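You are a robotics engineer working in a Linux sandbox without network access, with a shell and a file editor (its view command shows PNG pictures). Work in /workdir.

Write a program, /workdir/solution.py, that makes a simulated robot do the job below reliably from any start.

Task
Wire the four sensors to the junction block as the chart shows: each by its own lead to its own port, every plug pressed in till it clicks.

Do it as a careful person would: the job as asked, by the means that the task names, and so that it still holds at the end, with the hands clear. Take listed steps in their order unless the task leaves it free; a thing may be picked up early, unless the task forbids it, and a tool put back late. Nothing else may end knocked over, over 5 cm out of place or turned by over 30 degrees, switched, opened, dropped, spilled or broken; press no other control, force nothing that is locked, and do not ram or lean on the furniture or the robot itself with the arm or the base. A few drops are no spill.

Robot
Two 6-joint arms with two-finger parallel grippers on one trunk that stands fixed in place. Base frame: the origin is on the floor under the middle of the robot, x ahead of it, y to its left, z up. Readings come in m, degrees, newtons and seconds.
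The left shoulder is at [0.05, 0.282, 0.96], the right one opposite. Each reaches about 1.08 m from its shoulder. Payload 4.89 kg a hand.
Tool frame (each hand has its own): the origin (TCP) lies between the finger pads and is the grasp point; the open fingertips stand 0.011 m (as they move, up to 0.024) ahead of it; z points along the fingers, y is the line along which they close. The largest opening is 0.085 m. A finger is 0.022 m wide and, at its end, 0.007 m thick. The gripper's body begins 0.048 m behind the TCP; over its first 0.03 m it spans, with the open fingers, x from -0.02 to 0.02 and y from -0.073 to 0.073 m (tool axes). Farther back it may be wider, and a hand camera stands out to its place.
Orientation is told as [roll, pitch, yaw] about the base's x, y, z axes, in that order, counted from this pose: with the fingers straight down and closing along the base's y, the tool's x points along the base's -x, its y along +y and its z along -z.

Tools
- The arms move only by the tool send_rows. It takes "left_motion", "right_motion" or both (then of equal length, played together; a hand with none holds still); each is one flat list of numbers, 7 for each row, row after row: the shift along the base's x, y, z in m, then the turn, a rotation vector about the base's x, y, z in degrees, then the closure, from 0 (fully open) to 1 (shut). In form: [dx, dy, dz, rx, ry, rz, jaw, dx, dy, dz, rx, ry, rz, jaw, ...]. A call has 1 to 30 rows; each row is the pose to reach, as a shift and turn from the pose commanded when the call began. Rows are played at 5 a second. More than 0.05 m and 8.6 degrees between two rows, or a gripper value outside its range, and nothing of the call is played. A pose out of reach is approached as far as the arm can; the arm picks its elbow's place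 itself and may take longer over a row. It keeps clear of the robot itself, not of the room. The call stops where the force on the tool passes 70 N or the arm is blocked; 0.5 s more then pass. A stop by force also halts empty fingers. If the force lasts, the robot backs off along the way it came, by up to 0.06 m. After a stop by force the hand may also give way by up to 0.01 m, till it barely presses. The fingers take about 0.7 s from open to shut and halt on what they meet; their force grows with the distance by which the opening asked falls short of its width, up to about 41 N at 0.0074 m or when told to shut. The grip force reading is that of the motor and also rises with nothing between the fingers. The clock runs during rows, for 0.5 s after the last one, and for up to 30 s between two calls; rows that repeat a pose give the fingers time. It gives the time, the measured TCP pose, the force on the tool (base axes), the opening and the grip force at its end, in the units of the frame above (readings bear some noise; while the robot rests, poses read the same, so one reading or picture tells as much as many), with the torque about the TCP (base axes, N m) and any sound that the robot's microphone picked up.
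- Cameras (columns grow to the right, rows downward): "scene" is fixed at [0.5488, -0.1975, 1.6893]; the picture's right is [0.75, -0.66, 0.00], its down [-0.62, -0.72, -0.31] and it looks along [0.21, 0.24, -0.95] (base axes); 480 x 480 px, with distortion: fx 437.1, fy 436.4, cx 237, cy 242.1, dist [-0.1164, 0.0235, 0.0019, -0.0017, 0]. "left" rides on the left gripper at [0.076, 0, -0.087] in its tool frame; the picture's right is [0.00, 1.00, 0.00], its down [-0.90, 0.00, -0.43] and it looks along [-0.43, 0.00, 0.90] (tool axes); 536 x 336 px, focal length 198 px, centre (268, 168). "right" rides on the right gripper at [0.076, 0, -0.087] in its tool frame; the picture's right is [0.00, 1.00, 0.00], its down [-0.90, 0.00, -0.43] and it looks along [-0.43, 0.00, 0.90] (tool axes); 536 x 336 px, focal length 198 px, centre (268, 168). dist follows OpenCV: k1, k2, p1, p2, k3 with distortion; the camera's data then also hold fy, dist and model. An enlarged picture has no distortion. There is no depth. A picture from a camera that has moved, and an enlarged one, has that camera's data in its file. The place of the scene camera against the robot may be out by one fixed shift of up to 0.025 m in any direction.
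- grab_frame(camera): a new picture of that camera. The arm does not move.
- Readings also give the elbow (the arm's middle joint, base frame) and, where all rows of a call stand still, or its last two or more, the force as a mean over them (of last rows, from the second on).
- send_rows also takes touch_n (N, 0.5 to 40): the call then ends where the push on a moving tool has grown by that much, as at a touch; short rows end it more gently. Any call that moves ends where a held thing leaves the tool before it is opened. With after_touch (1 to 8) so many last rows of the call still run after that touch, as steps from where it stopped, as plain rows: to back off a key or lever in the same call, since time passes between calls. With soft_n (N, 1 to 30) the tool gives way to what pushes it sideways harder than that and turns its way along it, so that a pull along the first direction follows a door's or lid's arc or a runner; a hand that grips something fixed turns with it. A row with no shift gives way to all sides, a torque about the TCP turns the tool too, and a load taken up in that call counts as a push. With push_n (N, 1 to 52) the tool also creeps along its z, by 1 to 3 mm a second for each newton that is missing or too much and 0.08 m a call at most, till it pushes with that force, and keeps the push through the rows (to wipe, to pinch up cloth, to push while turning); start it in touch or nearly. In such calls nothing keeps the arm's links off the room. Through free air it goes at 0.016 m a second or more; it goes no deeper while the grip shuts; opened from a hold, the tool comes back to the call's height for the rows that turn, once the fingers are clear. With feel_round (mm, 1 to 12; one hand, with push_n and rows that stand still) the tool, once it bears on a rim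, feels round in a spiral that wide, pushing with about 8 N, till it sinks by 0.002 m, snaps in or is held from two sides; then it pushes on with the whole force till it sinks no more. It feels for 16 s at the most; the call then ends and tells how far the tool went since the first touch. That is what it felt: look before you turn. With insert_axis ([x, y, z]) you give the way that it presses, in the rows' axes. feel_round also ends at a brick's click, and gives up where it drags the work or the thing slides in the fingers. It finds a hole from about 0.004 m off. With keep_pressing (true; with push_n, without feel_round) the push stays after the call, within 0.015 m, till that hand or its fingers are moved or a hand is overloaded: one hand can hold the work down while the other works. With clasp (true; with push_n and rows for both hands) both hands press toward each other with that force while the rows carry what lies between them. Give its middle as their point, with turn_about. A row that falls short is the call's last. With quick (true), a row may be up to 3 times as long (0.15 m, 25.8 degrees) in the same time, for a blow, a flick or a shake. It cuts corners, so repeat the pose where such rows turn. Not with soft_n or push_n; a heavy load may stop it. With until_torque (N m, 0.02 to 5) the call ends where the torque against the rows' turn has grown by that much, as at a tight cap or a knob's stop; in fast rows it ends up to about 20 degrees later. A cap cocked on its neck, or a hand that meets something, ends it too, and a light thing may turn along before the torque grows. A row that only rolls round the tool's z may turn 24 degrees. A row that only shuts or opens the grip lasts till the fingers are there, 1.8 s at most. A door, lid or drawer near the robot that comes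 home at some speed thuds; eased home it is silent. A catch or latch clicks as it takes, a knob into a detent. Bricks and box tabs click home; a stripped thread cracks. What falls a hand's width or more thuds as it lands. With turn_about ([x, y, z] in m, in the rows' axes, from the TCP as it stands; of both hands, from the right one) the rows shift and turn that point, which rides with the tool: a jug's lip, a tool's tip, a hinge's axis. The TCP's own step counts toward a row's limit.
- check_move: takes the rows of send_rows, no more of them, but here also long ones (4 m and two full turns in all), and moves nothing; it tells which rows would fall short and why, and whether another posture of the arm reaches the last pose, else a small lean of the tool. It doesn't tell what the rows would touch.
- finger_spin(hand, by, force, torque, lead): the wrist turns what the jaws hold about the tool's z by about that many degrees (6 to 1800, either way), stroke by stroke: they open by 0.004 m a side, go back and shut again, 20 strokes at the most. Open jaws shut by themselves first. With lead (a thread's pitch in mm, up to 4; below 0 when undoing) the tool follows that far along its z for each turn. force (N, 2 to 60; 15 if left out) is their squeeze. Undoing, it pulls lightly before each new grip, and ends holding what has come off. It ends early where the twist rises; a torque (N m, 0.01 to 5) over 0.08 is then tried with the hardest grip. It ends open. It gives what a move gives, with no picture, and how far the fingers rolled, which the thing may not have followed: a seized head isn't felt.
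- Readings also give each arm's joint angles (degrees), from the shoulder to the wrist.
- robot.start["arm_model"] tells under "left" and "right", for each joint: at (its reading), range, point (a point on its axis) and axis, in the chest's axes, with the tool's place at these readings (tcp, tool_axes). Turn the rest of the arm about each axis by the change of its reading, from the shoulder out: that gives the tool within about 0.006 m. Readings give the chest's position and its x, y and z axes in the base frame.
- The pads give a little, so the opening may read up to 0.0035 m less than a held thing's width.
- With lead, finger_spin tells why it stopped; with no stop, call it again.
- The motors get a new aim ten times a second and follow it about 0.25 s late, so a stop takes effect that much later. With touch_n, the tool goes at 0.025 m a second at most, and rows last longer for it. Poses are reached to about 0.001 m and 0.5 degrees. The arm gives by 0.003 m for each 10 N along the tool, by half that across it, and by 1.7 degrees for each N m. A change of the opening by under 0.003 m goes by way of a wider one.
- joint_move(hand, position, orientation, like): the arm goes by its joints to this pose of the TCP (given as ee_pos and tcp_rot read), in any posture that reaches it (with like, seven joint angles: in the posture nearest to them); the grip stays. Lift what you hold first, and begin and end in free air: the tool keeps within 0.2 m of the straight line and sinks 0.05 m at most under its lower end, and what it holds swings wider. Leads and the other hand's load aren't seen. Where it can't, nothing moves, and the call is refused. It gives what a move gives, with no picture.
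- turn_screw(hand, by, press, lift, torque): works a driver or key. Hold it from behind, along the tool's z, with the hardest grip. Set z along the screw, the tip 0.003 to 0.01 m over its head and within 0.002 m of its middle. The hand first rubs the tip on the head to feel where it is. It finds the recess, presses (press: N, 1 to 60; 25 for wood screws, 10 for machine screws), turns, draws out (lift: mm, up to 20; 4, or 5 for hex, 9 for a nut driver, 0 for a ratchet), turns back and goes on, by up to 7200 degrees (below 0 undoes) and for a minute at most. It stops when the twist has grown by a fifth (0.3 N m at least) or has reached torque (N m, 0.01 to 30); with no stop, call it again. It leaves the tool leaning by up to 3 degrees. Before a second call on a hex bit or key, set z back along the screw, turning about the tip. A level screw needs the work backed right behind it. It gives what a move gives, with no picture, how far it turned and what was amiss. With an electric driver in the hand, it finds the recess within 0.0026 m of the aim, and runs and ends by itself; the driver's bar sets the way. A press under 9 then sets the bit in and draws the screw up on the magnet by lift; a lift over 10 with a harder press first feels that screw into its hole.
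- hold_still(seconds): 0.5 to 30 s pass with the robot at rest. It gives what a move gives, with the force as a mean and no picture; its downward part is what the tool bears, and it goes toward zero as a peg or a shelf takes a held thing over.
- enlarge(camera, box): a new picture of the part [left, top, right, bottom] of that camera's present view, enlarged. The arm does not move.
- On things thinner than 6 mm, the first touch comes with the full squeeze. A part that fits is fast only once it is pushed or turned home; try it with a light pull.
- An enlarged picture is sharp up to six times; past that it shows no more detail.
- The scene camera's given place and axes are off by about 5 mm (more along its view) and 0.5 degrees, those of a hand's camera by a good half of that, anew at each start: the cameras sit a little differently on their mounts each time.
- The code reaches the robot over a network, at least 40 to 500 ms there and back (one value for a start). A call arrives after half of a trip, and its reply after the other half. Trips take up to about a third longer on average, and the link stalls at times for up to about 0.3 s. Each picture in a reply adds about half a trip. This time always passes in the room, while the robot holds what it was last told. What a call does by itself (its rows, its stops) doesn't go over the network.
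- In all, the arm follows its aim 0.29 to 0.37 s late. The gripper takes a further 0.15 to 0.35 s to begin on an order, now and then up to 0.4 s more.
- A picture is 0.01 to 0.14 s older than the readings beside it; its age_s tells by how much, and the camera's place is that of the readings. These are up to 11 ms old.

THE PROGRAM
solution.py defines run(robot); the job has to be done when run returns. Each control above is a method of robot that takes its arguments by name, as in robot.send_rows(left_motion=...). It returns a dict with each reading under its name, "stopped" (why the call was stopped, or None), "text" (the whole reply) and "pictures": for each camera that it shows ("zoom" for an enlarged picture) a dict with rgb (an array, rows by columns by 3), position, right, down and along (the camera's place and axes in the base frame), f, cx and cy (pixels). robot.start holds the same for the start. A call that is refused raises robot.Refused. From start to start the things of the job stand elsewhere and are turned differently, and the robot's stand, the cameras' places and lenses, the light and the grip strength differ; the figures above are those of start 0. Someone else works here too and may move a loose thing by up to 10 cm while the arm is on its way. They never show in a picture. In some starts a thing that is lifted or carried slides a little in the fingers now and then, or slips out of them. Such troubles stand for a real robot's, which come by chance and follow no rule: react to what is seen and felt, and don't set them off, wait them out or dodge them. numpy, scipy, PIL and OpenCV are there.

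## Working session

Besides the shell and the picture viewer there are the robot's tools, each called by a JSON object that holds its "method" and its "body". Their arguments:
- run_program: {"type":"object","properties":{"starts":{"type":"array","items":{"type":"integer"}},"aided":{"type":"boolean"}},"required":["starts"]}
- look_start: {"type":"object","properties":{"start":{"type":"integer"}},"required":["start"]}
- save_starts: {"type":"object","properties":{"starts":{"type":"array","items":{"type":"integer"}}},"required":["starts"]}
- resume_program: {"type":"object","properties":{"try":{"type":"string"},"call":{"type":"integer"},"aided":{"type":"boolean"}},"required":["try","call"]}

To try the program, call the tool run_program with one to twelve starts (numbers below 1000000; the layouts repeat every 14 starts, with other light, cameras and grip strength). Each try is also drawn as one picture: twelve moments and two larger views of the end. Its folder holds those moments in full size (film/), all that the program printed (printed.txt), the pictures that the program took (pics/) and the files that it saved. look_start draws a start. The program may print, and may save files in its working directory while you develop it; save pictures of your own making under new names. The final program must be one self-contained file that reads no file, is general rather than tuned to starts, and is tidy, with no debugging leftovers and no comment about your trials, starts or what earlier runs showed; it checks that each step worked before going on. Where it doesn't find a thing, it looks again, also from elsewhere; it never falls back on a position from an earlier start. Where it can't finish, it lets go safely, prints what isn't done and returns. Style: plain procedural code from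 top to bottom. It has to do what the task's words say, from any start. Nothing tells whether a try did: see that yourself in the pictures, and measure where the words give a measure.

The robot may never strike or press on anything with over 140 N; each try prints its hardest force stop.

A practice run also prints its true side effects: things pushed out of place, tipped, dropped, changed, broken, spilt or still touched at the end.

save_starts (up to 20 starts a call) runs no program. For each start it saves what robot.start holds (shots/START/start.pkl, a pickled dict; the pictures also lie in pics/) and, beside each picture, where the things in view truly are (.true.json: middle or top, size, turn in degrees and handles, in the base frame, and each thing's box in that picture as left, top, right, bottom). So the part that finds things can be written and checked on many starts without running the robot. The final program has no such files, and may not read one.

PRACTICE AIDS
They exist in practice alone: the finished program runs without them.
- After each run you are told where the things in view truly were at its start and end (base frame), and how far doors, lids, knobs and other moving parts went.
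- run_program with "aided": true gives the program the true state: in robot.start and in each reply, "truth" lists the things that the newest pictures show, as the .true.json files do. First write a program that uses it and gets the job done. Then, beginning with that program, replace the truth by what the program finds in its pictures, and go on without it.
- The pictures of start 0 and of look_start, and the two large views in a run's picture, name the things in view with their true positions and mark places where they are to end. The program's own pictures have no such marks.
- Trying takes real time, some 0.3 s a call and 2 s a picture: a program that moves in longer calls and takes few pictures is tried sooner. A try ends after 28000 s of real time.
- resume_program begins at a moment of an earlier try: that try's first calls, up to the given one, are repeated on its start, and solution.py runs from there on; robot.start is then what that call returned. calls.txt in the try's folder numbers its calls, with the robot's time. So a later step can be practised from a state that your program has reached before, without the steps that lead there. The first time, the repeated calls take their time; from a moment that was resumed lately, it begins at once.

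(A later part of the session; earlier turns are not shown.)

```bash
cd /workdir && python3 sm.py 030 | sed 's/^  stand.*//; s/p\[.*gap0.01[0-9]*:/:/; s/SLID\[[^]]*\] t[0-9]* //g' | grep -v '^$' | cut -c1-260; python3 fe.py 030; grep -h -B1 -A1 "centre" runs/030_*/log.txt | sed 's/  */ /g; s/stopped in.*\(snap\).*/snap/; s/stopped in.*//' | grep -v '^--' | cut -c1-130 | head -24
```

```text
030_start35:
  yellow: L-held R-held press feel press centre press?
  blue: L-held R-held
  DROP left t199 : GAP0.0023 drawn (move) L-held setdown L-held press press
  green: L-held R-held feel press feel press centre press?
  orange: L-held (move) R-held setdown R-held feel press
  DROP right t551 : GAP0.0 R-cramped drawn (move) R-cramped drawn R-held press feel press?
030_start43:
  orange: L-held R-held
  DROP left t95 : GAP0.0031 drawn L-held feel press press centre press?
  blue: R-held L-held press press
  yellow: L-held (move) R-held setdown R-missed R-held
  DROP left t402 : GAP0.0001 drawn (move) L-held setdown L-held press feel press? centre press?
  green: L-held R-held press feel press
030_start56:
  blue: L-held R-held
  DROP left t94 : GAP0.0 drawn (move) L-held setdown (move) L-held press press
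  green: R-held L-held press press
  yellow: R-held L-held feel press? feel press
  orange: L-held R-held
  DROP right t462 : GAP0.0 drawn R-held press press
030_start58:
  yellow: L-held R-held
  DROP left t89 : GAP0.0 STOP[ ['right hand out of reach, approached as far as the arm can: row 24 (row 24: join] drawn L-held feel press press
  green: L-held R-held press press
  blue: L-held R-held press press
  orange: L-held drawn R-cramped drawn R-cramped drawn R-cramped drawn R-cramped drawn R-cramped drawn R-cramped drawn R-cramped drawn R-cramped drawn STOP[ ['right hand out of reach, approached as far as the arm can: row 13 (row 13: join] R-missed R-cramped d
  orange: L-held drawn drawn R-held setdown STOP[ ['right hand out of reach, approached as far as the arm can: row 8 (row 8: joint ] R-cramped drawn STOP[ ['right hand out of reach, approached as far as the arm can: row 10 (row 10: join] R-cramped drawn STOP[ 
  DROP right t1202 : GAP0.0 drawn drawn drawn drawn setdown
  orange:
  blue:
  PRINTED Not done: the orange lead is not plugged into the sensors.
Not done: the orange lead is not plugged into the block.
Not done: the blue lead is not plugged into the sensors.
Not done: the blue lead is not plugged into the block.
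030_start59:
  yellow: L-held R-held
  DROP left t104 : GAP0.0 drawn (move) L-held setdown (move) L-held press feel setdown R-held press
  orange: L-held R-held press feel press
  green: L-held R-held press centre press? feel press centre press?
  blue: L-held R-held
  DROP right t602 : GAP0.0003 drawn drawn drawn drawn drawn STOP[ ['right hand out of reach, approached as far as the arm can: row 11 (row 11: join] (move) STOP[ ['right hand out of reach, approached as far as the arm can: row 1 (row 1: joint ] R-cramped drawn
030_start60:
  orange: R-held L-held press press
  yellow: R-held L-held
  DROP left t174 : GAP0.0 drawn (move) L-missed (move) L-missed drawn (move) GAP0.0001 L-missed (move) GAP0.0001 L-missed drawn (move) GAP0.0001 L-missed (move) GAP0.0001 L-missed drawn (move) GAP0.0001 L-missed (move) GAP0.0001 L-missed drawn GAP0.0001 L-miss
  blue: GAP0.0001 L-missed GAP0.0001 L-missed R-held drawn L-cramped drawn L-cramped drawn (move) GAP0.0001 L-missed (move) GAP0.0001 L-missed drawn (move) GAP0.0001 L-missed (move) GAP0.0001 L-missed drawn GAP0.0001 L-missed GAP0.0001 L-missed drawn (move) GA
  green: GAP0.0001 L-missed GAP0.0001 L-missed R-held drawn GAP0.0001 L-missed GAP0.0001 L-missed drawn GAP0.0001 L-missed GAP0.0001 L-missed drawn GAP0.0001 L-missed L-cramped drawn GAP0.0001 L-missed GAP0.0001 L-missed drawn L-cramped drawn GAP0.0001 L-misse
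  green: GAP0.0001 L-missed R-cramped GAP0.0001 L-missed
  yellow: R-held L-cramped drawn GAP0.0001 L-missed GAP0.0001 L-missed drawn L-cramped drawn GAP0.0001 L-missed GAP0.0001 L-missed drawn GAP0.0001 L-missed GAP0.0001 L-missed drawn GAP0.0001 L-missed GAP0.0001 L-missed drawn GAP0.0001 L-missed GAP0.0001 L-miss
  blue: GAP0.0001 L-missed STOP[ ['left hand out of reach, approached as far as the arm can: row 12 (row 12: the a] L-cramped R-cramped pinched0.0035 GAP0.0001 L-missed R-cramped GAP0.0001 L-missed pinched0.0036 R-cramped STOP[ ['left hand out of reach, approa
  yellow: R-held GAP0.0001 L-missed GAP0.0001 L-missed drawn L-cramped drawn L-cramped drawn GAP0.0001 L-missed L-cramped drawn GAP0.0001 L-missed GAP0.0001 L-missed drawn (move) L-cramped drawn L-cramped drawn L-cramped drawn (move) L-cramped drawn GAP0.0001 
  blue: GAP0.0001 L-missed STOP[ ['left hand out of reach, approached as far as the arm can: row 10 (row 10: the a] L-cramped R-held drawn GAP0.0001 L-missed GAP0.0001 L-missed drawn GAP0.0001 L-missed GAP0.0001 L-missed drawn GAP0.0001 L-missed GAP0.0001 L-mi
  green: L-cramped L-cramped R-cramped pinched0.0042 R-cramped L-cramped R-cramped pinched0.0033 L-cramped R-cramped L-cramped pinched0.0036 R-cramped L-cramped R-cramped pinched0.0039 L-cramped L-cramped R-cramped pinched0.004 R-cramped L-cramped R-cramped pi
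  PRINTED Not done: the yellow lead is not plugged into the sensors.
Not done: the yellow lead is not plugged into the block.
Not done: the green lead is not plugged into the sensors.
Not done: the green lead is not plugged into the block.
Not done: the blue lead is not plugged into the sensors.
Not done: the blue lead is not plugged into the block.
42 feel 14 fail 1
left [0. 0. 0.] [0.4 0.2 0.3] 5
right [ 1.2 -0.2 -0.4] [0.6 0.2 0.3] 9
030_start59 273 y r [ 1.1 -0.3  1.6] tilt 14 see (-0.3, 0.25) T [-0.5  1.  22.1] F [ 4.4  1.7 19.8] P None
 press [-0.0019 -0.0009 0.0084] t134 p[0.8639, -0.1108, 0.8175] r[-0.5, -62.5, -0.6] F[0.7, 0.1, 2.5] gap0.015 snap
 centre [-0.0005 -0.0008 0.0094] t139 p[0.8661, -0.111, 0.8194] r[-0.4, -60.1, 0.2] F[0.02, 0.25, 0.15] gap0.0148 
 press [-0.0004 -0.0008 0.0095] t142 p[0.866, -0.1109, 0.8192] r[-0.4, -60.8, -0.1] F[1.2, -0.3, 2.4] gap0.0148 
 press [-0.0024 -0.0012 0.0084] t440 p[0.8644, -0.0594, 0.8159] r[0.3, -62.3, -0.7] F[1.7, -0.3, 2.0] gap0.0145 snap
 centre [ 0.0003 -0.0006 0.009 ] t445 p[0.8677, -0.0586, 0.8172] r[-0.8, -60.2, 0.2] F[0.26, -1.28, 0.69] gap0.0145 
 press [ 0.0002 -0.0007 0.0089] t448 p[0.8675, -0.0588, 0.817] r[-0.3, -60.6, -0.2] F[0.0, -3.8, 3.2] gap0.0145 
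 press [ 0.001 -0.0012 0.0085] t213 p[0.8154, -0.2132, 0.8173] r[-0.1, -61.0, -0.2] F[-3.0, -2.8, 2.3] gap0.0147 snap
 centre [ 0.0009 -0.0006 0.0071] t218 p[0.8158, -0.2128, 0.8165] r[-0.1, -59.5, 0.2] F[-0.27, -1.88, 0.27] gap0.0148 
 press [ 0.0009 -0.0009 0.007 ] t221 p[0.8156, -0.2129, 0.8162] r[-0.4, -59.9, 0.1] F[0.0, -3.1, 2.0] gap0.0148 
 press [-0.0005 -0.0019 0.0087] t551 p[0.8147, -0.1628, 0.8162] r[3.7, -63.3, -2.5] F[-0.5, 2.5, 0.9] gap0.0149 
 centre [ 0.0003 -0.0003 0.0098] t557 p[0.8165, -0.1602, 0.8184] r[-0.4, -60.2, -0.2] F[-0.12, -2.65, 1.1] gap0.015 
 press [ 0.0004 -0.0008 0.0096] t559 p[0.8164, -0.1607, 0.818] r[-0.1, -60.7, -0.6] F[-1.1, -2.0, 2.5] gap0.0149 
 press [ 0.0023 -0.0001 0.009 ] t506 p[0.8674, 0.0563, 0.8156] r[0.5, -60.5, -0.2] F[-0.7, 2.2, 0.0] gap0.0149 snap
 centre [-0.0002 0.0001 0.0098] t511 p[0.8651, 0.0568, 0.8167] r[-0.5, -59.8, 0.3] F[-0.36, 0.01, -0.01] gap0.0148 
 press [-0.0003 -0.0002 0.0095] t514 p[0.8648, 0.0563, 0.8162] r[-0.4, -60.4, 0.6] F[-1.4, 2.1, 1.4] gap0.0148 
 press [0.0028 0.0012 0.0102] t541 p[0.8682, -0.1089, 0.8155] r[-1.2, -62.5, 0.6] F[-2.6, -1.3, 0.7] gap0.0148 snap
 centre [-0.0005 0.0002 0.0108] t547 p[0.8656, -0.1104, 0.817] r[0.7, -60.0, -0.4] F[-0.25, 1.54, 1.32] gap0.0147 
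 press [-0.0003 0.0007 0.0104] t550 p[0.8657, -0.11, 0.8164] r[0.7, -60.6, -0.2] F[-1.4, 1.6, 3.4] gap0.0147 
```

```bash
cd /workdir; ls; wc -l src/*.py; cat mk.sh; cat src/00_head.py src/05_log.py src/10_cam.py
```

```text
__pycache__
base.py
dev.py
e1.py
e2.py
e3.py
e4.py
e5.py
e6.py
ed.py
fe.py
jumps.py
lg.sh
mk.sh
mkr.py
mkt.sh
mont.py
pics
pt.py
res.py
run_v1.py.txt
runs
shots
sm.py
solution.py
src
src_013
start0
t1.py
t10.py
t11.py
t12.py
t13.py
t2.py
t3.py
t4.py
t5.py
t6.py
t7.py
t8.py
t9.py
tests
tl.py
v
vis0.py
   49 src/00_head.py
   63 src/05_log.py
   75 src/10_cam.py
   74 src/20_fix.py
   98 src/25_plug.py
   86 src/30_move.py
   63 src/40_survey.py
   83 src/45_chart.py
  110 src/50_leads.py
  268 src/60_grasp.py
  156 src/70_insert.py
  128 src/90_run.py
 1253 total
#!/bin/bash
cd /workdir; for f in src/*.py; do cat $f; echo; echo; done > solution.py; python3 -m py_compile solution.py
import itertools

import cv2
import numpy as np
from scipy import ndimage
from scipy.optimize import least_squares, linear_sum_assignment
from scipy.spatial import cKDTree
from scipy.spatial.transform import Rotation as Rot

HANDS = ("left", "right")
OTHER = {"left": "right", "right": "left"}
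SIDE = {"left": 1, "right": -1}
FIXTURE = {"left": "sensors", "right": "block"}
UP = np.array([0.0, 0.0, 1.0])
# Hue, its tolerance and saturation of each lead's colour.
HUES = {"yellow": (50, 14, 0.78), "orange": (19, 15, 0.75), "green": (138, 40, 0.56), "blue": (222, 30, 0.68)}

# The parts, in metres.
PITCH = 0.052
LABEL_OFFSET = 0.024
SOCKET_RISE = 0.048
RADIUS, BODY, NOSE, COLLAR = 0.0075, 0.0226, 0.021, 0.009
# Boxes about a fixture's middle: from and to along its back, half width, height over the bench.
SHAPES = {"sensors": [(-0.043, 0.12, 0.118, 0.007), (-0.018, 0.04, 0.096, 0.048), (0.036, 0.12, 0.118, 0.07)],
          "block": [(-0.037, 0.019, 0.104, 0.048), (-0.02, 0.005, 0.121, 0.01), (0.019, 0.06, 0.095, 0.03)]}
# The label on the front under each socket: how far ahead and down, half width and half height.
LABELS = {"sensors": (0.018, 0.016, 0.0145, 0.0075), "block": (0.037, 0.018, 0.008, 0.0085)}
# Middle and half width of the chart's names and numbers, in lengths of its coloured lines.
CHART_COLUMNS = {"left": (-0.225, 0.205), "right": (1.13, 0.058)}
SOCKET_HEIGHTS = np.arange(0.74, 0.84, 0.012)
WORK_LOW, WORK_HIGH = np.array([0.5, -0.75]), np.array([1.1, 0.75])

# The hands, in their tool frames.
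DOWN_AXES = np.diag([-1.0, 1.0, -1.0])
FINGER_HEEL, FINGER_TOE = np.array([-0.011, 0.0, 0.0235]), np.array([0.011, 0.0, 0.0235])
CAMERA_PLACE = np.array([0.076, 0.0, -0.087])
VIEW_RAY = np.array([-0.206, 0.0, 0.979])
VIEW_BOX = (134, 36, 402, 204)
WIDE_BOX = (108, 0, 428, 200)
HOVER_BOX = (179, 118, 357, 230)
HOLD_BOX = (210, 172, 326, 244)
YAW_RANGE = {"left": (-175, 135), "right": (-135, 175)}
ROW_BOX = (168, 58, 368, 183)
# Spots for the far plug of a lead that is laid out: ahead of the fixtures and beyond the robot's middle.
SPOTS = ((0.135, 0.08), (0.1, 0.0), (0.15, 0.03))
# Way of the held plug meanwhile: nearer, outward and up from that spot, bearing, dip.
LAYING = ((0.03, 0.3, 0.4, 110, 35), (0.04, 0.07, 0.495, 125, 45), (0.04, 0.07, 0.4, 125, 45),
          (0.02, 0.25, 0.3, 105, 30), (0.0, 0.44, 0.13, 90, 10), (0.0, 0.52, 0.03, 90, 0))
NEAT_HOLD = {"neck": np.array([0.0068, 0.0, 0.0247]), "axis": np.array([0.866, 0.0, 0.5])}
#DEBUG<
np.set_printoptions(precision=4, suppress=True, linewidth=200)
LOG = open("log.txt", "w")


def log(*a):
    print(*[round(x, 4) if isinstance(x, float) else x for x in a], file=LOG, flush=True)


def brief(r):
    return [l[:80] for l in r["text"].split("\n") if not l.startswith(("t:", "left_", "right_", "chest", "left joints", "right joints"))]


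def state(job, hand):
    r = job["reading"]
    return "t%.0f p%s r%s F%s gap%s %s %s" % (r["t"], r[hand + "_ee_pos"], r[hand + "_tcp_rot"], r.get(hand + "_mean force", r[hand + "_wrist_force"]), r[hand + "_finger_gap"], (r["stopped"] or "")[:50], brief(r) or "")


def note_truth(job, reply):
    if "truth" in reply:
        job["truth"] = reply["truth"]
        with open("truth.txt", "a") as out:
            for t in reply["truth"]:
                if t["name"].endswith("plug"):
                    print("%.1f" % job["reading"]["t"], t["name"][0], *t["centre"], t.get("tilt"), file=out)


def peek(job):
    note_truth(job, job["robot"].grab_frame(camera="scene"))
    log("  peek", [(t["name"][0], t["centre"], t.get("tilt")) for t in job.get("truth", []) if t["name"].endswith("plug") and any(t["name"].startswith(h["colour"]) for h in job["hold"].values())])


SNAPS = {}


def snapshot(job, colour):
    import copy, pickle
    SNAPS[job["reading"]["t"]] = colour, copy.deepcopy({k: v for k, v in job.items() if k not in ("robot", "reading", "view", "truth", "labels")})
    pickle.dump(SNAPS, open("snaps.pkl", "wb"))


def true_miss(job, colour, plug):
    mid = plug["neck"] - 0.006 * plug["axis"]
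    ts = [np.array(t["centre"]) for t in job.get("truth", []) if t["name"] == colour + " plug"]
    return "" if not ts else "miss%s" % np.round(1000 * (mid - min(ts, key=lambda t: np.linalg.norm(t - mid))), 1)


def true_hold(job, hand):
    hold = job["hold"][hand]
    place, axes = tool_pose(job, hand)
    ts = [t for t in job.get("truth", []) if t["name"] == hold["colour"] + " plug"]
    if not ts:
        return ""
    t = min(ts, key=lambda t: np.linalg.norm(t["centre"] - place))
    d = (t["centre"] - place) @ axes - (hold["neck"] - 0.006 * hold["axis"])
    a = hold["axis"]
    return "true-est a,y,n %s tilt %s est %.0f" % (np.round(1000 * np.array([d @ a, d[1], d @ [a[2], 0, -a[0]]]), 1), t.get("tilt"), np.degrees(np.arccos((axes @ a)[2])))


def dump(job):
    import pickle
    pickle.dump({k: v for k, v in job.items() if k not in ("robot", "reading")}, open("job.pkl", "wb"))
#DEBUG>
# ---------------------------------------------------------------- pictures

def unit(v):
    v = np.asarray(v, float)
    return v / np.linalg.norm(v)


def heading(degrees):
    return np.array([np.cos(np.radians(degrees)), np.sin(np.radians(degrees)), 0.0])


def camera_pose(pic, mount):
    """Place and axes (right, down, along as columns) of a camera, given its mount's error."""
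    axes = np.array([pic["right"], pic["down"], pic["along"]], float).T
    return pic["position"] + axes @ mount[:3], axes @ Rot.from_rotvec(mount[3:]).as_matrix()


def project(pic, points):
    """Pixels (column, row) of points in the base frame."""
    q = (np.asarray(points, float) - pic["eye"]) @ pic["axes"]
    xy = q[..., :2] / np.maximum(q[..., 2:], 1e-3)
    return pic["f"] * xy + [pic["cx"] - 0.5, pic["cy"] - 0.5]


def sight(pic, pixels):
    """Directions in the base frame in which these pixels look."""
    xy = (np.asarray(pixels, float) - [pic["cx"] - 0.5, pic["cy"] - 0.5]) / pic["f"]
    return np.concatenate([xy, np.ones_like(xy[..., :1])], -1) @ pic["axes"].T


def sample(image, pixels, outside=0.0):
    pixels = np.asarray(pixels, np.float32)
    return cv2.remap(image, pixels[..., 0], pixels[..., 1], cv2.INTER_LINEAR,
                     borderMode=cv2.BORDER_CONSTANT, borderValue=(outside,) * 4)


def grid(corner, u, v, shape):
    """Points corner + i * u + j * v."""
    i, j = np.mgrid[:shape[0], :shape[1]]
    return np.asarray(corner, float) + i[..., None] * np.asarray(u) + j[..., None] * np.asarray(v)


def level_grid(low, high, z, step):
    shape = np.ceil((np.asarray(high[:2]) - low[:2]) / step).astype(int)
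    return grid([low[0], low[1], z], [step, 0, 0], [0, step, 0], shape)


def tint(rgb, colour):
    """How clearly each pixel has the colour of that lead, from 0 to 1, whatever the light."""
    hsv = cv2.cvtColor(rgb, cv2.COLOR_RGB2HSV)
    hue, width, saturation = HUES[colour]
    off = np.abs((hsv[..., 0] - hue + 180) % 360 - 180)
    return (np.clip((width - off) / 4 + 0.5, 0, 1) * np.clip(hsv[..., 1] / saturation / 0.4 - 1, 0, 1)
            * np.clip((hsv[..., 2] - 0.02) / 0.03, 0, 1))


def peak(score):
    """Highest value of a 2-D array and its place, to a fraction of a cell."""
    i, j = np.unravel_index(np.argmax(score), score.shape)
    place = np.array([i, j], float)
    for k, line in enumerate((score[:, j], score[i])):
        n = int(place[k])
        if 0 < n < len(line) - 1:
            a, b, c = line[n - 1:n + 2]
            place[k] += 0.5 * (a - c) / min(a - 2 * b + c, -1e-9)
    return float(score[i, j]), place


def contrast(*parts):
    """Filter that adds up the weighted means over some regions."""
    return sum(weight * region / region.sum() for weight, region in parts).astype(np.float32)


def correlate(image, kernel):
    return cv2.filter2D(image, -1, kernel, borderType=cv2.BORDER_CONSTANT)
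```

```bash
cd /workdir; cat src/20_fix.py src/25_plug.py src/30_move.py
```

```text
# ---------------------------------------------------------------- sensors and junction block
# A fixture is {"middle", "yaw"}: the middle of its four sockets and the direction of its back.

def sockets(fixture):
    """The four sockets of a fixture, from left to right."""
    return fixture["middle"] + np.outer([1.5, 0.5, -0.5, -1.5], PITCH * heading(fixture["yaw"] + 90))


def spot_fixture(kind, pic, heights):
    """Rough place of a fixture in one picture, with the score of the match.

    The sensors show as a row of four yellow squares, the block as four white labels on black.
    """
    step, best = 0.002, (0.0, None)
    back, across = np.mgrid[-16:17, -16:17] * step
    r = np.hypot(back, across)
    if kind == "sensors":
        feature, offset = tint(pic["rgb"], "yellow"), 0.0
        gaps = (np.abs(across) > 0.021) & (back > 0.005) & (back < 0.016)
        behind = (np.abs(across) < 0.014) & (back > 0.019) & (back < 0.027)
        kernel = contrast((1.1, (r > 0.006) & (r < 0.016)), (-0.5, gaps), (-0.8, behind))
    else:
        feature, offset = np.clip((pic["rgb"].min(-1) - 0.2) / 0.25, 0, 1), LABEL_OFFSET
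        kernel = contrast((1.2, r < 0.009), (-2.5, (r > 0.014) & (r < 0.03) & (back > 0.004)))
    for z in heights:
        points = level_grid(WORK_LOW, WORK_HIGH, z, step)
        one = np.maximum(correlate(sample(feature, project(pic, points), outside=0.5), kernel), 0)
        for yaw in range(-30, 31, 2):
            marks = sockets({"middle": -offset * heading(yaw), "yaw": yaw})
            shifts = np.round(marks[:, :2] / step).astype(int)
            score, place = peak(sum(np.roll(one, -shift, (0, 1)) for shift in shifts) / 4)
            if score > best[0]:
                best = score, {"middle": points[0, 0] + [*(place * step), 0], "yaw": float(yaw)}
    return best


def see_sockets(kind, fixture, pic, reach):
    """Pixels of the rims of a fixture's sockets in a near picture, as {socket: pixel}."""
    step, n = 0.00025, int((reach + 0.009) / 0.00025)
    r = np.hypot(*np.mgrid[-32:33, -32:33]) * step
    if kind == "sensors":
        feature = tint(pic["rgb"], "yellow")
        kernel = contrast((1, (r > 0.0055) & (r < 0.0068)), (-1, (r > 0.0035) & (r < 0.0052)))
    else:
        feature = np.log(pic["rgb"].mean(-1) + 0.05)
        rim = np.abs(r - 0.0051)
        kernel = contrast((2, rim < 0.0004), (-2, (rim > 0.0008) & (rim < 0.0016)))
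    found = {}
    for k, socket in enumerate(sockets(fixture)):
        corner = socket - [n * step, n * step, 0]
        pixels = project(pic, grid(corner, [step, 0, 0], [0, step, 0], (2 * n + 1, 2 * n + 1)))
        if pixels.min() < 0 or np.any(pixels.max((0, 1)) > np.array(feature.shape[::-1]) - 1):
            continue
        score, place = peak(correlate(sample(feature, pixels), kernel)[32:-32, 32:-32])
        if score > (0.5 if kind == "sensors" else 0.15):
            found[k] = project(pic, corner + [*((place + 32) * step), 0])
    return found


def adjust(fixture, views, mount):
    """Fit a fixture's place and the error of the camera's mount to the rims seen in several views."""
    def misses(x):
        points = sockets({"middle": x[:3], "yaw": x[3]})
        rows = []
        for pic, found in views:
            eye, axes = camera_pose(pic, x[4:])
            pixels = project(dict(pic, eye=eye, axes=axes), points)
            rows += [(pixels[k] - pixel) / 0.4 for k, pixel in found.items()]
        return np.concatenate(rows + [x[4:7] / 0.004, x[7:] / 0.008])

    fit = least_squares(misses, [*fixture["middle"], fixture["yaw"], *mount], loss="soft_l1",
                        x_scale=[0.001] * 3 + [0.3] + [0.001] * 3 + [0.003] * 3)
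    pixel_error = 0.4 * np.median(np.abs(fit.fun[:-6]))
    return {"middle": fit.x[:3], "yaw": fit.x[3]}, fit.x[4:], pixel_error
# ---------------------------------------------------------------- plugs
# A plug is {"neck", "axis"}: where its coloured body meets the metal collar, and the way its tip points.

def plug_kernel(direction):
    """Filter for a top view in cells of 2 mm that answers to a plug pointing that way."""
    cells = np.stack(np.mgrid[-30:32, -30:32], -1) - 0.5
    s, t = cells @ heading(direction)[:2], np.abs(cells @ heading(direction + 90)[:2])
    beside = (np.abs(s) < 12) & (t > 10) & (t < 14) | (s < -15) & (s > -24) & (t > 6) & (t < 10)
    kernel = contrast((0.75, (np.abs(s) < 10.5) & (t < 6.5)), (0.25, (s < -12) & (s > -26) & (t < 2)),
                      (-0.6, (s > 14) & (s < 28) & (t < 5)), (-0.7, beside))
    return kernel.reshape(31, 2, 31, 2).sum((1, 3))


def spot_plugs(top, points):
    """Plugs in a top view of one colour, a cell to the millimetre, best match first."""
    top, points = cv2.blur(top, (3, 3))[::2, ::2], points[::2, ::2]
    r = 2 * np.hypot(*np.mgrid[-10:11, -10:11])
    blobs = correlate(top, contrast((1, r < 6.5), (-1, (r > 15) & (r < 20))))
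    padded, directions, plugs = np.pad(top, 21), range(0, 360, 6), []
    kernels = np.array([plug_kernel(direction) for direction in directions])
    while blobs.max() > 0.45 and len(plugs) < 12:
        i, j = np.unravel_index(np.argmax(blobs), blobs.shape)
        blobs[max(i - 9, 0):i + 10, max(j - 9, 0):j + 10] = 0
        windows = np.lib.stride_tricks.sliding_window_view(padded[i:i + 43, j:j + 43], (31, 31))
        scores = np.tensordot(kernels, windows, ((1, 2), (2, 3)))
        k = int(np.argmax(scores.max((1, 2))))
        score, place = peak(scores[k])
        axis = heading(directions[k])
        plugs.append({"neck": points[i, j] + [*(place - 6) * 0.002, 0] + axis * BODY / 2, "axis": axis, "score": score})
    plugs = sorted((plug for plug in plugs if plug["score"] > 0.55), key=lambda plug: -plug["score"])
    return [plug for k, plug in enumerate(plugs)
            if all(np.linalg.norm(plug["neck"] - better["neck"]) > 0.045 for better in plugs[:k])]


def outline(neck, axis, eye, sides):
    """Points on the outline of a plug's coloured body as seen from the eye, and outward directions there."""
    toward = eye - neck - axis * ((eye - neck) @ axis)
    u = unit(toward)
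    w = np.cross(axis, u)
    grazing = np.degrees(np.arccos(min(RADIUS / np.linalg.norm(toward), 1)))
    rear = neck - BODY * axis
    near_rim = (eye - rear) @ axis > 0
    marks = [(0, turn, 1) for turn in np.linspace(-66, 66, 12)]
    marks += [(-BODY, side * (turn if near_rim else 180 - turn), -1) for side in (-1, 1) for turn in (44, 48, 52, 56)]
    if sides:
        marks += [(-s, side * grazing, 0) for side in (-1, 1) for s in np.linspace(0.003, BODY - 0.003, 6)]
    s, turn, way = np.array(marks).T
    radial = np.outer(np.cos(np.radians(turn)), u) + np.outer(np.sin(np.radians(turn)), w)
    points = neck + np.outer(s, axis) + RADIUS * radial
    return points, np.where(way[:, None] == 0, radial, np.outer(way, axis))


def find_edges(pic, layers, points, outward, reach):
    """Where the coloured body ends near these points: pixels, unit directions of search and strengths."""
    pixels = project(pic, points)
    metre = pic["f"] / np.linalg.norm(points.mean(0) - pic["eye"])
    normals = project(pic, points + 0.001 * outward) - pixels
    normals /= np.linalg.norm(normals, axis=1, keepdims=True)
    tangents = normals[:, ::-1] * [1, -1]
    steps = np.arange(-int(2 * reach * metre) - 12, int(2 * reach * metre) + 13) / 2
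    lines = pixels[:, None] + steps[:, None] * normals[:, None]
    profile = np.mean([sample(layers, lines + k * 0.0003 * metre * tangents[:, None], outside=np.nan)
                       for k in (-1, 0, 1)], 0)
    slope = np.linalg.norm(ndimage.gaussian_filter1d(profile[..., :3], 2.5, axis=1, order=1), axis=-1)
    shade = ndimage.uniform_filter1d(np.nan_to_num(profile[..., 3]), 5, axis=1)
    gate = np.clip(np.roll(shade, 7, 1) - 0.8 * np.roll(shade, -7, 1), 0, 1)
    worth = np.nan_to_num(slope * gate * (1 - 0.4 * (steps / steps[-1]) ** 2))
    rows = np.arange(len(points))
    best = np.argmax(worth[:, 7:-7], 1) + 7
    best += np.argmax([np.nan_to_num(slope[rows, best + k]) for k in range(-2, 3)], 0) - 2
    a, b, c = (np.nan_to_num(slope[rows, best + k]) for k in (-1, 0, 1))
    offsets = steps[best] + np.clip(0.25 * (a - c) / np.minimum(a - 2 * b + c, -1e-6), -0.25, 0.25)
    return pixels + offsets[:, None] * normals, normals, np.clip(worth[rows, best] / 0.01 - 0.2, 0, 1)


def fit_plug(pics, colour, plug, beliefs, reaches, sides=True):
    """Fit a plug to its outline in some pictures. "fit" is the share of the outline that matches.

    beliefs(neck, axis) gives further misses, in standard deviations, from what else is known.
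    """
    layers = [np.dstack([pic["rgb"], tint(pic["rgb"], colour)]) for pic in pics]

    def misses(x, edges):
        rows = []
        for pic, (pixels, normals, strengths) in zip(pics, edges):
            points, _ = outline(x[:3], unit(x[3:]), pic["eye"], sides)
            rows.append(strengths * np.sum((project(pic, points) - pixels) * normals, 1) / 0.5)
        return np.concatenate(rows + [[(np.linalg.norm(x[3:]) - 1) / 0.01], beliefs(x[:3], unit(x[3:]))])

    x = np.array([*plug["neck"], *plug["axis"]])
    for reach in reaches:
        edges = [find_edges(pic, layer, *outline(x[:3], unit(x[3:]), pic["eye"], sides), reach)
                 for pic, layer in zip(pics, layers)]
        fit = least_squares(misses, x, args=(edges,), loss="soft_l1", max_nfev=20, x_scale=[0.001] * 3 + [0.05] * 3)
        x = fit.x
    strengths = np.concatenate([edge[2] for edge in edges])
    matching = (strengths > 0.3) & (np.abs(fit.fun[:len(strengths)]) < 4 * strengths)
    return {"neck": x[:3], "axis": unit(x[3:]), "fit": float(matching.mean())}
# ---------------------------------------------------------------- moving and looking

def attitude(yaw, pitch, roll=0.0):
    """Tool axes (as columns) for angles as the robot reads them."""
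    return Rot.from_euler("xyz", [roll, pitch, yaw], degrees=True).as_matrix() @ DOWN_AXES


def angles(axes):
    return Rot.from_matrix(axes @ DOWN_AXES).as_euler("xyz", degrees=True)[::-1]


def tool_pose(job, hand):
    reading = job["reading"]
    return np.array(reading[hand + "_ee_pos"]), attitude(*reading[hand + "_tcp_rot"][::-1])


def raised(pose, height):
    return pose[0] + height * UP, pose[1]


def row_count(start, goal):
    change = angles(goal[1]) - angles(start[1])
    return max(np.linalg.norm(goal[0] - start[0]) / 0.04, (np.linalg.norm(change) + 0.5 * abs(change[2])) / 7.5)


def line(start, goal, rows):
    """Poses from one to another; yaw and pitch change evenly."""
    a, b = angles(start[1]), angles(goal[1])
    return [(start[0] + (goal[0] - start[0]) * k / rows, attitude(*(a + (b - a) * k / rows)))
            for k in range(1, rows + 1)]


def as_rows(start, poses, opening):
    jaw = float(np.clip(1 - opening / 0.085, 0, 1))
    return [float(x) for p, axes in poses for x in
            [*(p - start[0]), *Rot.from_matrix(axes @ start[1].T).as_rotvec(degrees=True), jaw]]


def send(job, rows, **options):
    reply = job["robot"].send_rows(**{hand + "_motion": rows[hand] for hand in rows}, **options)
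    job["reading"] = reply
    return reply


def travel(job, *stages, pace=1.0, **options):
    """Take one hand or both through stages, each {hand: pose}. Tells whether nothing stopped them."""
    starts = {hand: tool_pose(job, hand) for stage in stages for hand in stage}
    paths = {hand: [start] for hand, start in starts.items()}
    for stage in stages + ({},):
        rows = int(max([row_count(paths[hand][-1], goal) for hand, goal in stage.items()], default=0) / pace) + 1
        for hand, path in paths.items():
            path += line(path[-1], stage.get(hand, path[-1]), rows)
    for first in range(1, max(map(len, paths.values())), 24):
        reply = send(job, {hand: as_rows(path[first - 1], path[first:first + 24], job["opening"][hand])
                           for hand, path in paths.items()}, **options)
        if reply["stopped"] or "out of reach" in reply["text"]:
            log("  travel:", (reply["stopped"] or "")[:90], brief(reply))
            return False
    return True


def shift(job, hand, by, rows=1, rest=0, **options):
    """Shift a hand from where it was last told to be."""
    poses = [(np.asarray(by, float) * min(k, rows) / rows, DOWN_AXES) for k in range(1, rows + rest + 1)]
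    return send(job, {hand: as_rows((np.zeros(3), DOWN_AXES), poses, job["opening"][hand])}, **options)


def set_jaws(job, hand, opening):
    job["opening"][hand] = opening
    return shift(job, hand, [0, 0, 0], rest=1)


def photo(job, hand, box=None):
    """A hand camera's picture or an enlarged part of it, with grey made neutral and its true pose."""
    reply = job["robot"].enlarge(camera=hand, box=list(box)) if box else job["robot"].grab_frame(camera=hand)
    note_truth(job, reply)
    pic = reply["pictures"]["zoom" if box else hand]
    eye, axes = camera_pose(pic, job["mount"][hand])
    rgb = pic["rgb"].astype(np.float32) / 255 * job["gain"][hand]
    return dict(pic, rgb=rgb, eye=eye, axes=axes)


def viewpoint(target, yaw, pitch, distance):
    """Tool pose that shows a point in the middle of VIEW_BOX from this distance."""
    axes = attitude(yaw, pitch)
    return target - axes @ (CAMERA_PLACE + distance * VIEW_RAY), axes
```

```bash
cd /workdir; cat src/40_survey.py src/45_chart.py src/50_leads.py
```

```text
# ---------------------------------------------------------------- first look at the bench

def home(job, hand, out=0.22):
    return np.array([0.66, job["centre"] + SIDE[hand] * out, 1.12]), attitude(0, -15)


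def balance(job, hand):
    """Set a camera's colour gains so that the bench top is a neutral grey."""
    job["gain"][hand] = np.ones(3, np.float32)
    pic = photo(job, hand, WIDE_BOX)
    pixels = pic["rgb"][130:250].reshape(-1, 3)
    bright = pixels[pixels.min(1) > np.percentile(pixels.min(1), 50)]
    job["gain"][hand] = (0.52 / np.median(bright, 0)).astype(np.float32)
    return dict(pic, rgb=pic["rgb"] * job["gain"][hand])


def measure_fixture(job, hand, fixture):
    """Look at a fixture from several sides: gives its exact place, reads its labels and calibrates the camera."""
    pics = []
    for yaw, pitch, distance in ((0, -20, 0.2), (40, -22, 0.22), (0, -45, 0.2), (-40, -22, 0.22)):
        travel(job, {hand: viewpoint(fixture["middle"], yaw, pitch, distance)})
        pics.append(photo(job, hand, VIEW_BOX))
    mount = np.zeros(6)
    for reach in (0.016, 0.004, 0.002):
        views = []
        for pic in pics:
            eye, axes = camera_pose(pic, mount)
            views.append((pic, see_sockets(FIXTURE[hand], fixture, dict(pic, eye=eye, axes=axes), reach)))
        if sum(len(found) for _, found in views) < 10:
            return None
        fixture, mount, pixel_error = adjust(fixture, views, mount)
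    log(FIXTURE[hand], pixel_error, fixture, mount)
    if pixel_error > 0.45 or np.linalg.norm(mount[:3]) > 0.016:
        return None
    job["mount"][hand] = mount
    eye, axes = camera_pose(pics[2], mount)
    job["labels"][hand] = read_labels(FIXTURE[hand], fixture, dict(pics[2], eye=eye, axes=axes))
    return fixture


def survey(job):
    """Find the sensors with the left camera and the block with the right one."""
    heights = SOCKET_HEIGHTS
    for hand in HANDS:
        for out in (0.22, 0.06, 0.38, -0.08):
            travel(job, {hand: home(job, hand, out), OTHER[hand]: home(job, OTHER[hand], 0.46)})
            score, fixture = spot_fixture(FIXTURE[hand], balance(job, hand), heights)
            job["fixture"][hand] = measure_fixture(job, hand, fixture) if score > 0.6 else None
            if job["fixture"][hand]:
                break
        else:
            return False
        heights = job["fixture"][hand]["middle"][2:]
        travel(job, {hand: home(job, hand, 0.46)})
    middle = np.mean([fixture["middle"] for fixture in job["fixture"].values()], 0)
    job["centre"], job["back"], job["bench"] = middle[1], middle[0], middle[2] - SOCKET_RISE
    return True


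def new_job(robot):
    return {"robot": robot, "reading": robot.start, "opening": dict.fromkeys(HANDS, 0.085), "centre": 0.0,
            "mount": {hand: np.zeros(6) for hand in HANDS}, "gain": {}, "fixture": {}, "labels": {}, "hold": {},
            "seated": set()}
# ---------------------------------------------------------------- the wiring chart

def straight_strokes(rgb, colour):
    """Ends of the long, straight, roughly level strokes of one colour in a picture, the longest first."""
    labels = ndimage.label(tint(rgb, colour) > 0.3, np.ones((3, 3)))[0]
    strokes = []
    for k, box in enumerate(ndimage.find_objects(labels), 1):
        pixels = (np.argwhere(labels[box] == k) + [box[0].start, box[1].start])[:, ::-1]
        if np.ptp(pixels[:, 0]) > max(40, 1.5 * np.ptp(pixels[:, 1])):
            slope, level = np.polyfit(*pixels.T, 1)
            if np.std(pixels[:, 1] - slope * pixels[:, 0]) < 0.04 * np.ptp(pixels[:, 0]):
                strokes.append([(x, slope * x + level) for x in (pixels[:, 0].max() + 0.5, pixels[:, 0].min() - 0.5)])
    return sorted(strokes, key=lambda ends: ends[1][0] - ends[0][0])[:5]


def find_chart(rgb):
    """The colours of the chart's lines from top to bottom, and the mapping from the chart to the picture.

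    On the chart, line k runs from (0, k) to (1, k). A hand's camera shows it upside down.
    """
    ideal = np.array([(x, k) for k in range(4) for x in (0, 1)], float)
    best = 0.03, None
    for strokes in itertools.product(*(straight_strokes(rgb, colour) for colour in HUES)):
        order = np.argsort([-ends[0][1] - ends[1][1] for ends in strokes])
        ends = np.concatenate([strokes[k] for k in order])
        mapping = cv2.findHomography(ideal, ends)[0]
        lengths = np.linalg.norm(ends[::2] - ends[1::2], axis=1)
        if mapping is not None and lengths.min() > 0.6 * lengths.max():
            miss = np.abs(cv2.perspectiveTransform(ideal[None], mapping)[0] - ends).max() / lengths.mean()
            if miss < best[0]:
                best = miss, ([list(HUES)[k] for k in order], mapping)
    return best[1]


def lettering(rgb, pixels):
    """The dark letters at these pixels, brought to one size so that the product of two tells how alike they are."""
    grey = sample(rgb[..., :2].mean(-1), pixels, outside=0.001)
    ink = np.clip(0.8 - grey / max(np.percentile(grey, 75), 0.001), 1e-6, 0.4)
    cells = np.moveaxis(np.indices(ink.shape)[::-1], 0, -1)
    middle = np.average(cells, (0, 1), ink)
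    spread = np.sqrt(np.average((cells - middle) ** 2, (0, 1), ink))
    shape = sample(ink, middle + spread * grid([-2.4, -2.4], [0, 0.1], [0.1, 0], (49, 49)))
    shape = cv2.GaussianBlur(shape, (0, 0), 1.0)
    return (shape - shape.mean()).ravel() / (49 * shape.std() + 1e-9)


def read_labels(kind, fixture, pic):
    """The lettering on the front of each sensor or under each port, from left to right."""
    ahead, down, half_width, half_height = LABELS[kind]
    back, left, _ = fixture_frame(fixture)
    patch = grid(half_width * left + half_height * UP, -half_height / 30 * UP, -half_width / 50 * left, (61, 101))
    return [lettering(pic["rgb"], project(pic, socket - ahead * back - down * UP + patch)) for socket in sockets(fixture)]


def match_chart(job, rgb):
    """For each colour on the chart, the socket of each hand's fixture that is named at that end of its line."""
    found = find_chart(rgb)
    if found is None:
        return None
    colours, mapping = found
    chart = {colour: {} for colour in colours}
    for hand, (middle, half_width) in CHART_COLUMNS.items():
        patch = grid([middle - half_width, -0.24], [0, 0.008], [half_width / 50, 0], (61, 101))
        names = [lettering(rgb, cv2.perspectiveTransform(patch + [0, k], mapping)) for k in range(4)]
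        alike = np.array(names) @ np.array(job["labels"][hand]).T
        order = linear_sum_assignment(alike, maximize=True)[1]
        log("chart", alike.max(1))
        if np.any(order != alike.argmax(1)) or alike.max(1).min() < 0.75:
            return None
        for colour, k in zip(colours, order):
            chart[colour][hand] = int(k)
    return chart


def read_chart(job):
    """Look at the chart behind the fixtures, from several places if need be."""
    for hand, aside, yaw, pitch in (("left", 0, -10, -38), ("right", 0, 10, -38), ("left", 0.15, 0, -32), ("right", -0.15, 0, -32)):
        target = np.array([job["back"] + 0.27, job["centre"] + aside, job["bench"] + 0.11])
        travel(job, {OTHER[hand]: home(job, OTHER[hand], 0.46)}, {hand: viewpoint(target, yaw, pitch, 0.55)})
        job["chart"] = match_chart(job, photo(job, hand, WIDE_BOX)["rgb"])
        if job["chart"]:
            return True
    return False
# ---------------------------------------------------------------- leads on the bench

def socket_of(job, colour, hand):
    return sockets(job["fixture"][hand])[job["chart"][colour][hand]]


def fixture_frame(fixture):
    return np.array([heading(fixture["yaw"]), heading(fixture["yaw"] + 90), UP])


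def fixture_distance(job, points):
    """Distance of points from the fixtures and the plugs in them; below zero inside."""
    distances = []
    for hand, fixture in job["fixture"].items():
        local = (points - [*fixture["middle"][:2], job["bench"]]) @ fixture_frame(fixture).T
        boxes = [([near, -half, -1], [far, half, top]) for near, far, half, top in SHAPES[FIXTURE[hand]]]
        for colour in job["chart"]:
            if (colour, hand) in job["seated"]:
                y = (1.5 - job["chart"][colour][hand]) * PITCH
                boxes.append(([-RADIUS, y - RADIUS, -1], [RADIUS, y + RADIUS, SOCKET_RISE + 0.045]))
        for low, high in boxes:
            beyond = np.maximum(low - local, local - high)
            distances.append(np.linalg.norm(np.maximum(beyond, 0), axis=-1) + np.minimum(beyond.max(-1), 0))
    return np.min(distances, 0)


def top_view(job, pic, colour, points):
    """How much each of these points looks like that lead. The yellow sensors are left out."""
    shade = tint(pic["rgb"], colour)
    if colour == "yellow":
        fixture = job["fixture"]["left"]
        box = np.array([[x, y, z] for x in (-0.02, 0.02) for y in (-0.098, 0.098) for z in (-0.04, 0.002)])
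        corners = project(pic, fixture["middle"] + box @ fixture_frame(fixture))
        cv2.fillConvexPoly(shade, cv2.convexHull(np.clip(corners, -9999, 9999).astype(np.int32)), 0)
    return sample(shade, project(pic, points))


def make_view(job, points, tops):
    """Top views by colour, with the plugs in them that are neither in a hand nor in a socket."""
    plugs = {}
    for colour, top in tops.items():
        taken = [socket_of(job, colour, hand) for hand in HANDS if (colour, hand) in job["seated"]]
        taken += [tool_pose(job, hand)[0] for hand, hold in job["hold"].items() if hold["colour"] == colour]
        plugs[colour] = [plug for plug in (spot_plugs(top, points) if len(taken) < 2 else [])
                         if all(np.linalg.norm((plug["neck"] - place)[:2]) > 0.06 for place in taken)][:2 - len(taken)]
    return {"points": points, "tops": tops, "plugs": plugs}


def look_over(job, out=0.22):
    """Look over the bench with the cameras of the free hands."""
    hands = [hand for hand in HANDS if hand not in job["hold"]]
    job["opening"].update(dict.fromkeys(hands, 0.06))
    travel(job, {hand: home(job, hand, out) for hand in hands})
    points = level_grid([job["back"] - 0.38, job["centre"] - 0.66], [job["back"] + 0.1, job["centre"] + 0.66],
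                        job["bench"] + 0.005, 0.001)
    tops = {colour: np.zeros(points.shape[:2], np.float32) for colour in HUES}
    bare = np.zeros(points.shape[:2], bool)
    for hand in hands:
        pic = photo(job, hand, WIDE_BOX)
        share = (SIDE[hand] * (points[..., 1] - job["centre"]) > -0.004) | (len(hands) == 1)
        for colour in HUES:
            tops[colour] = np.maximum(tops[colour], top_view(job, pic, colour, points) * share)
        hsv = cv2.cvtColor(cv2.blur(sample(pic["rgb"], project(pic, points)), (5, 5)), cv2.COLOR_RGB2HSV)
        bare |= share & (hsv[..., 1] < 0.15) & (hsv[..., 2] > 0.2)
    bare = cv2.morphologyEx(bare.astype(np.uint8), cv2.MORPH_CLOSE, np.ones((35, 35), np.uint8)) > 0
    edge = points[int(np.median(np.argmax(bare[:, 460:860], 0))), 0, 0]
    job["view"] = dict(make_view(job, points, tops), bare=bare, edge=edge)
    return job["view"]


def breaks(view, colour):
    """Places where a lead is hidden on its way from one plug to the other."""
    labels = ndimage.label(view["tops"][colour] > 0.25, np.ones((3, 3)))[0]
    shown = (labels > 0) & (np.bincount(labels.ravel())[labels] > 30)
    points, pieces = view["points"][shown], labels[shown]
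    if len(view["plugs"][colour]) < 2 or not len(points):
        return []
    first, last = (pieces[cKDTree(points).query(plug["neck"] - plug["axis"] * BODY / 2)[1]]
                   for plug in view["plugs"][colour])
    joined, places = pieces == first, []
    while not joined[pieces == last].any():
        distances, nearest = cKDTree(points[joined]).query(points[~joined])
        k = np.argmin(distances)
        places.append((points[~joined][k] + points[joined][nearest[k]]) / 2)
        joined |= pieces == pieces[~joined][k]
    return places


def burdens(view, colour):
    """Where other leads lie across this one, each with the length that has to slide off when it is lifted."""
    found = []
    for place in breaks(view, colour):
        about = np.linalg.norm(view["points"] - place, axis=-1) < 0.004
        shades = {other: view["tops"][other][about].mean() for other in HUES if other != colour}
        other = max(shades, key=shades.get)
        if shades[other] > 0.15:
            found.append((place, min([np.linalg.norm(plug["neck"] - place) for plug in view["plugs"][other]], default=0)))
    return found


def clutter(job, view, colour):
    """Points of the other leads' cables, and of their plugs, that lie on the bench."""
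    others = [other for other in HUES if other != colour and (other, "right") not in job["seated"]]
    cables = np.any([view["tops"][other] > 0.5 for other in others] + [view["tops"][colour] > 1], 0)
    plugs = [np.zeros((0, 3))]
    for plug in (plug for other in others for plug in view["plugs"][other]):
        for s in np.arange(-BODY, NOSE, 0.002):
            across = np.cross(UP, plug["axis"]) * (RADIUS if s < COLLAR else RADIUS / 2)
            plugs.append(plug["neck"] + s * plug["axis"] + np.outer([-1, 0, 1], across))
    return view["points"][cables], np.concatenate(plugs)
```

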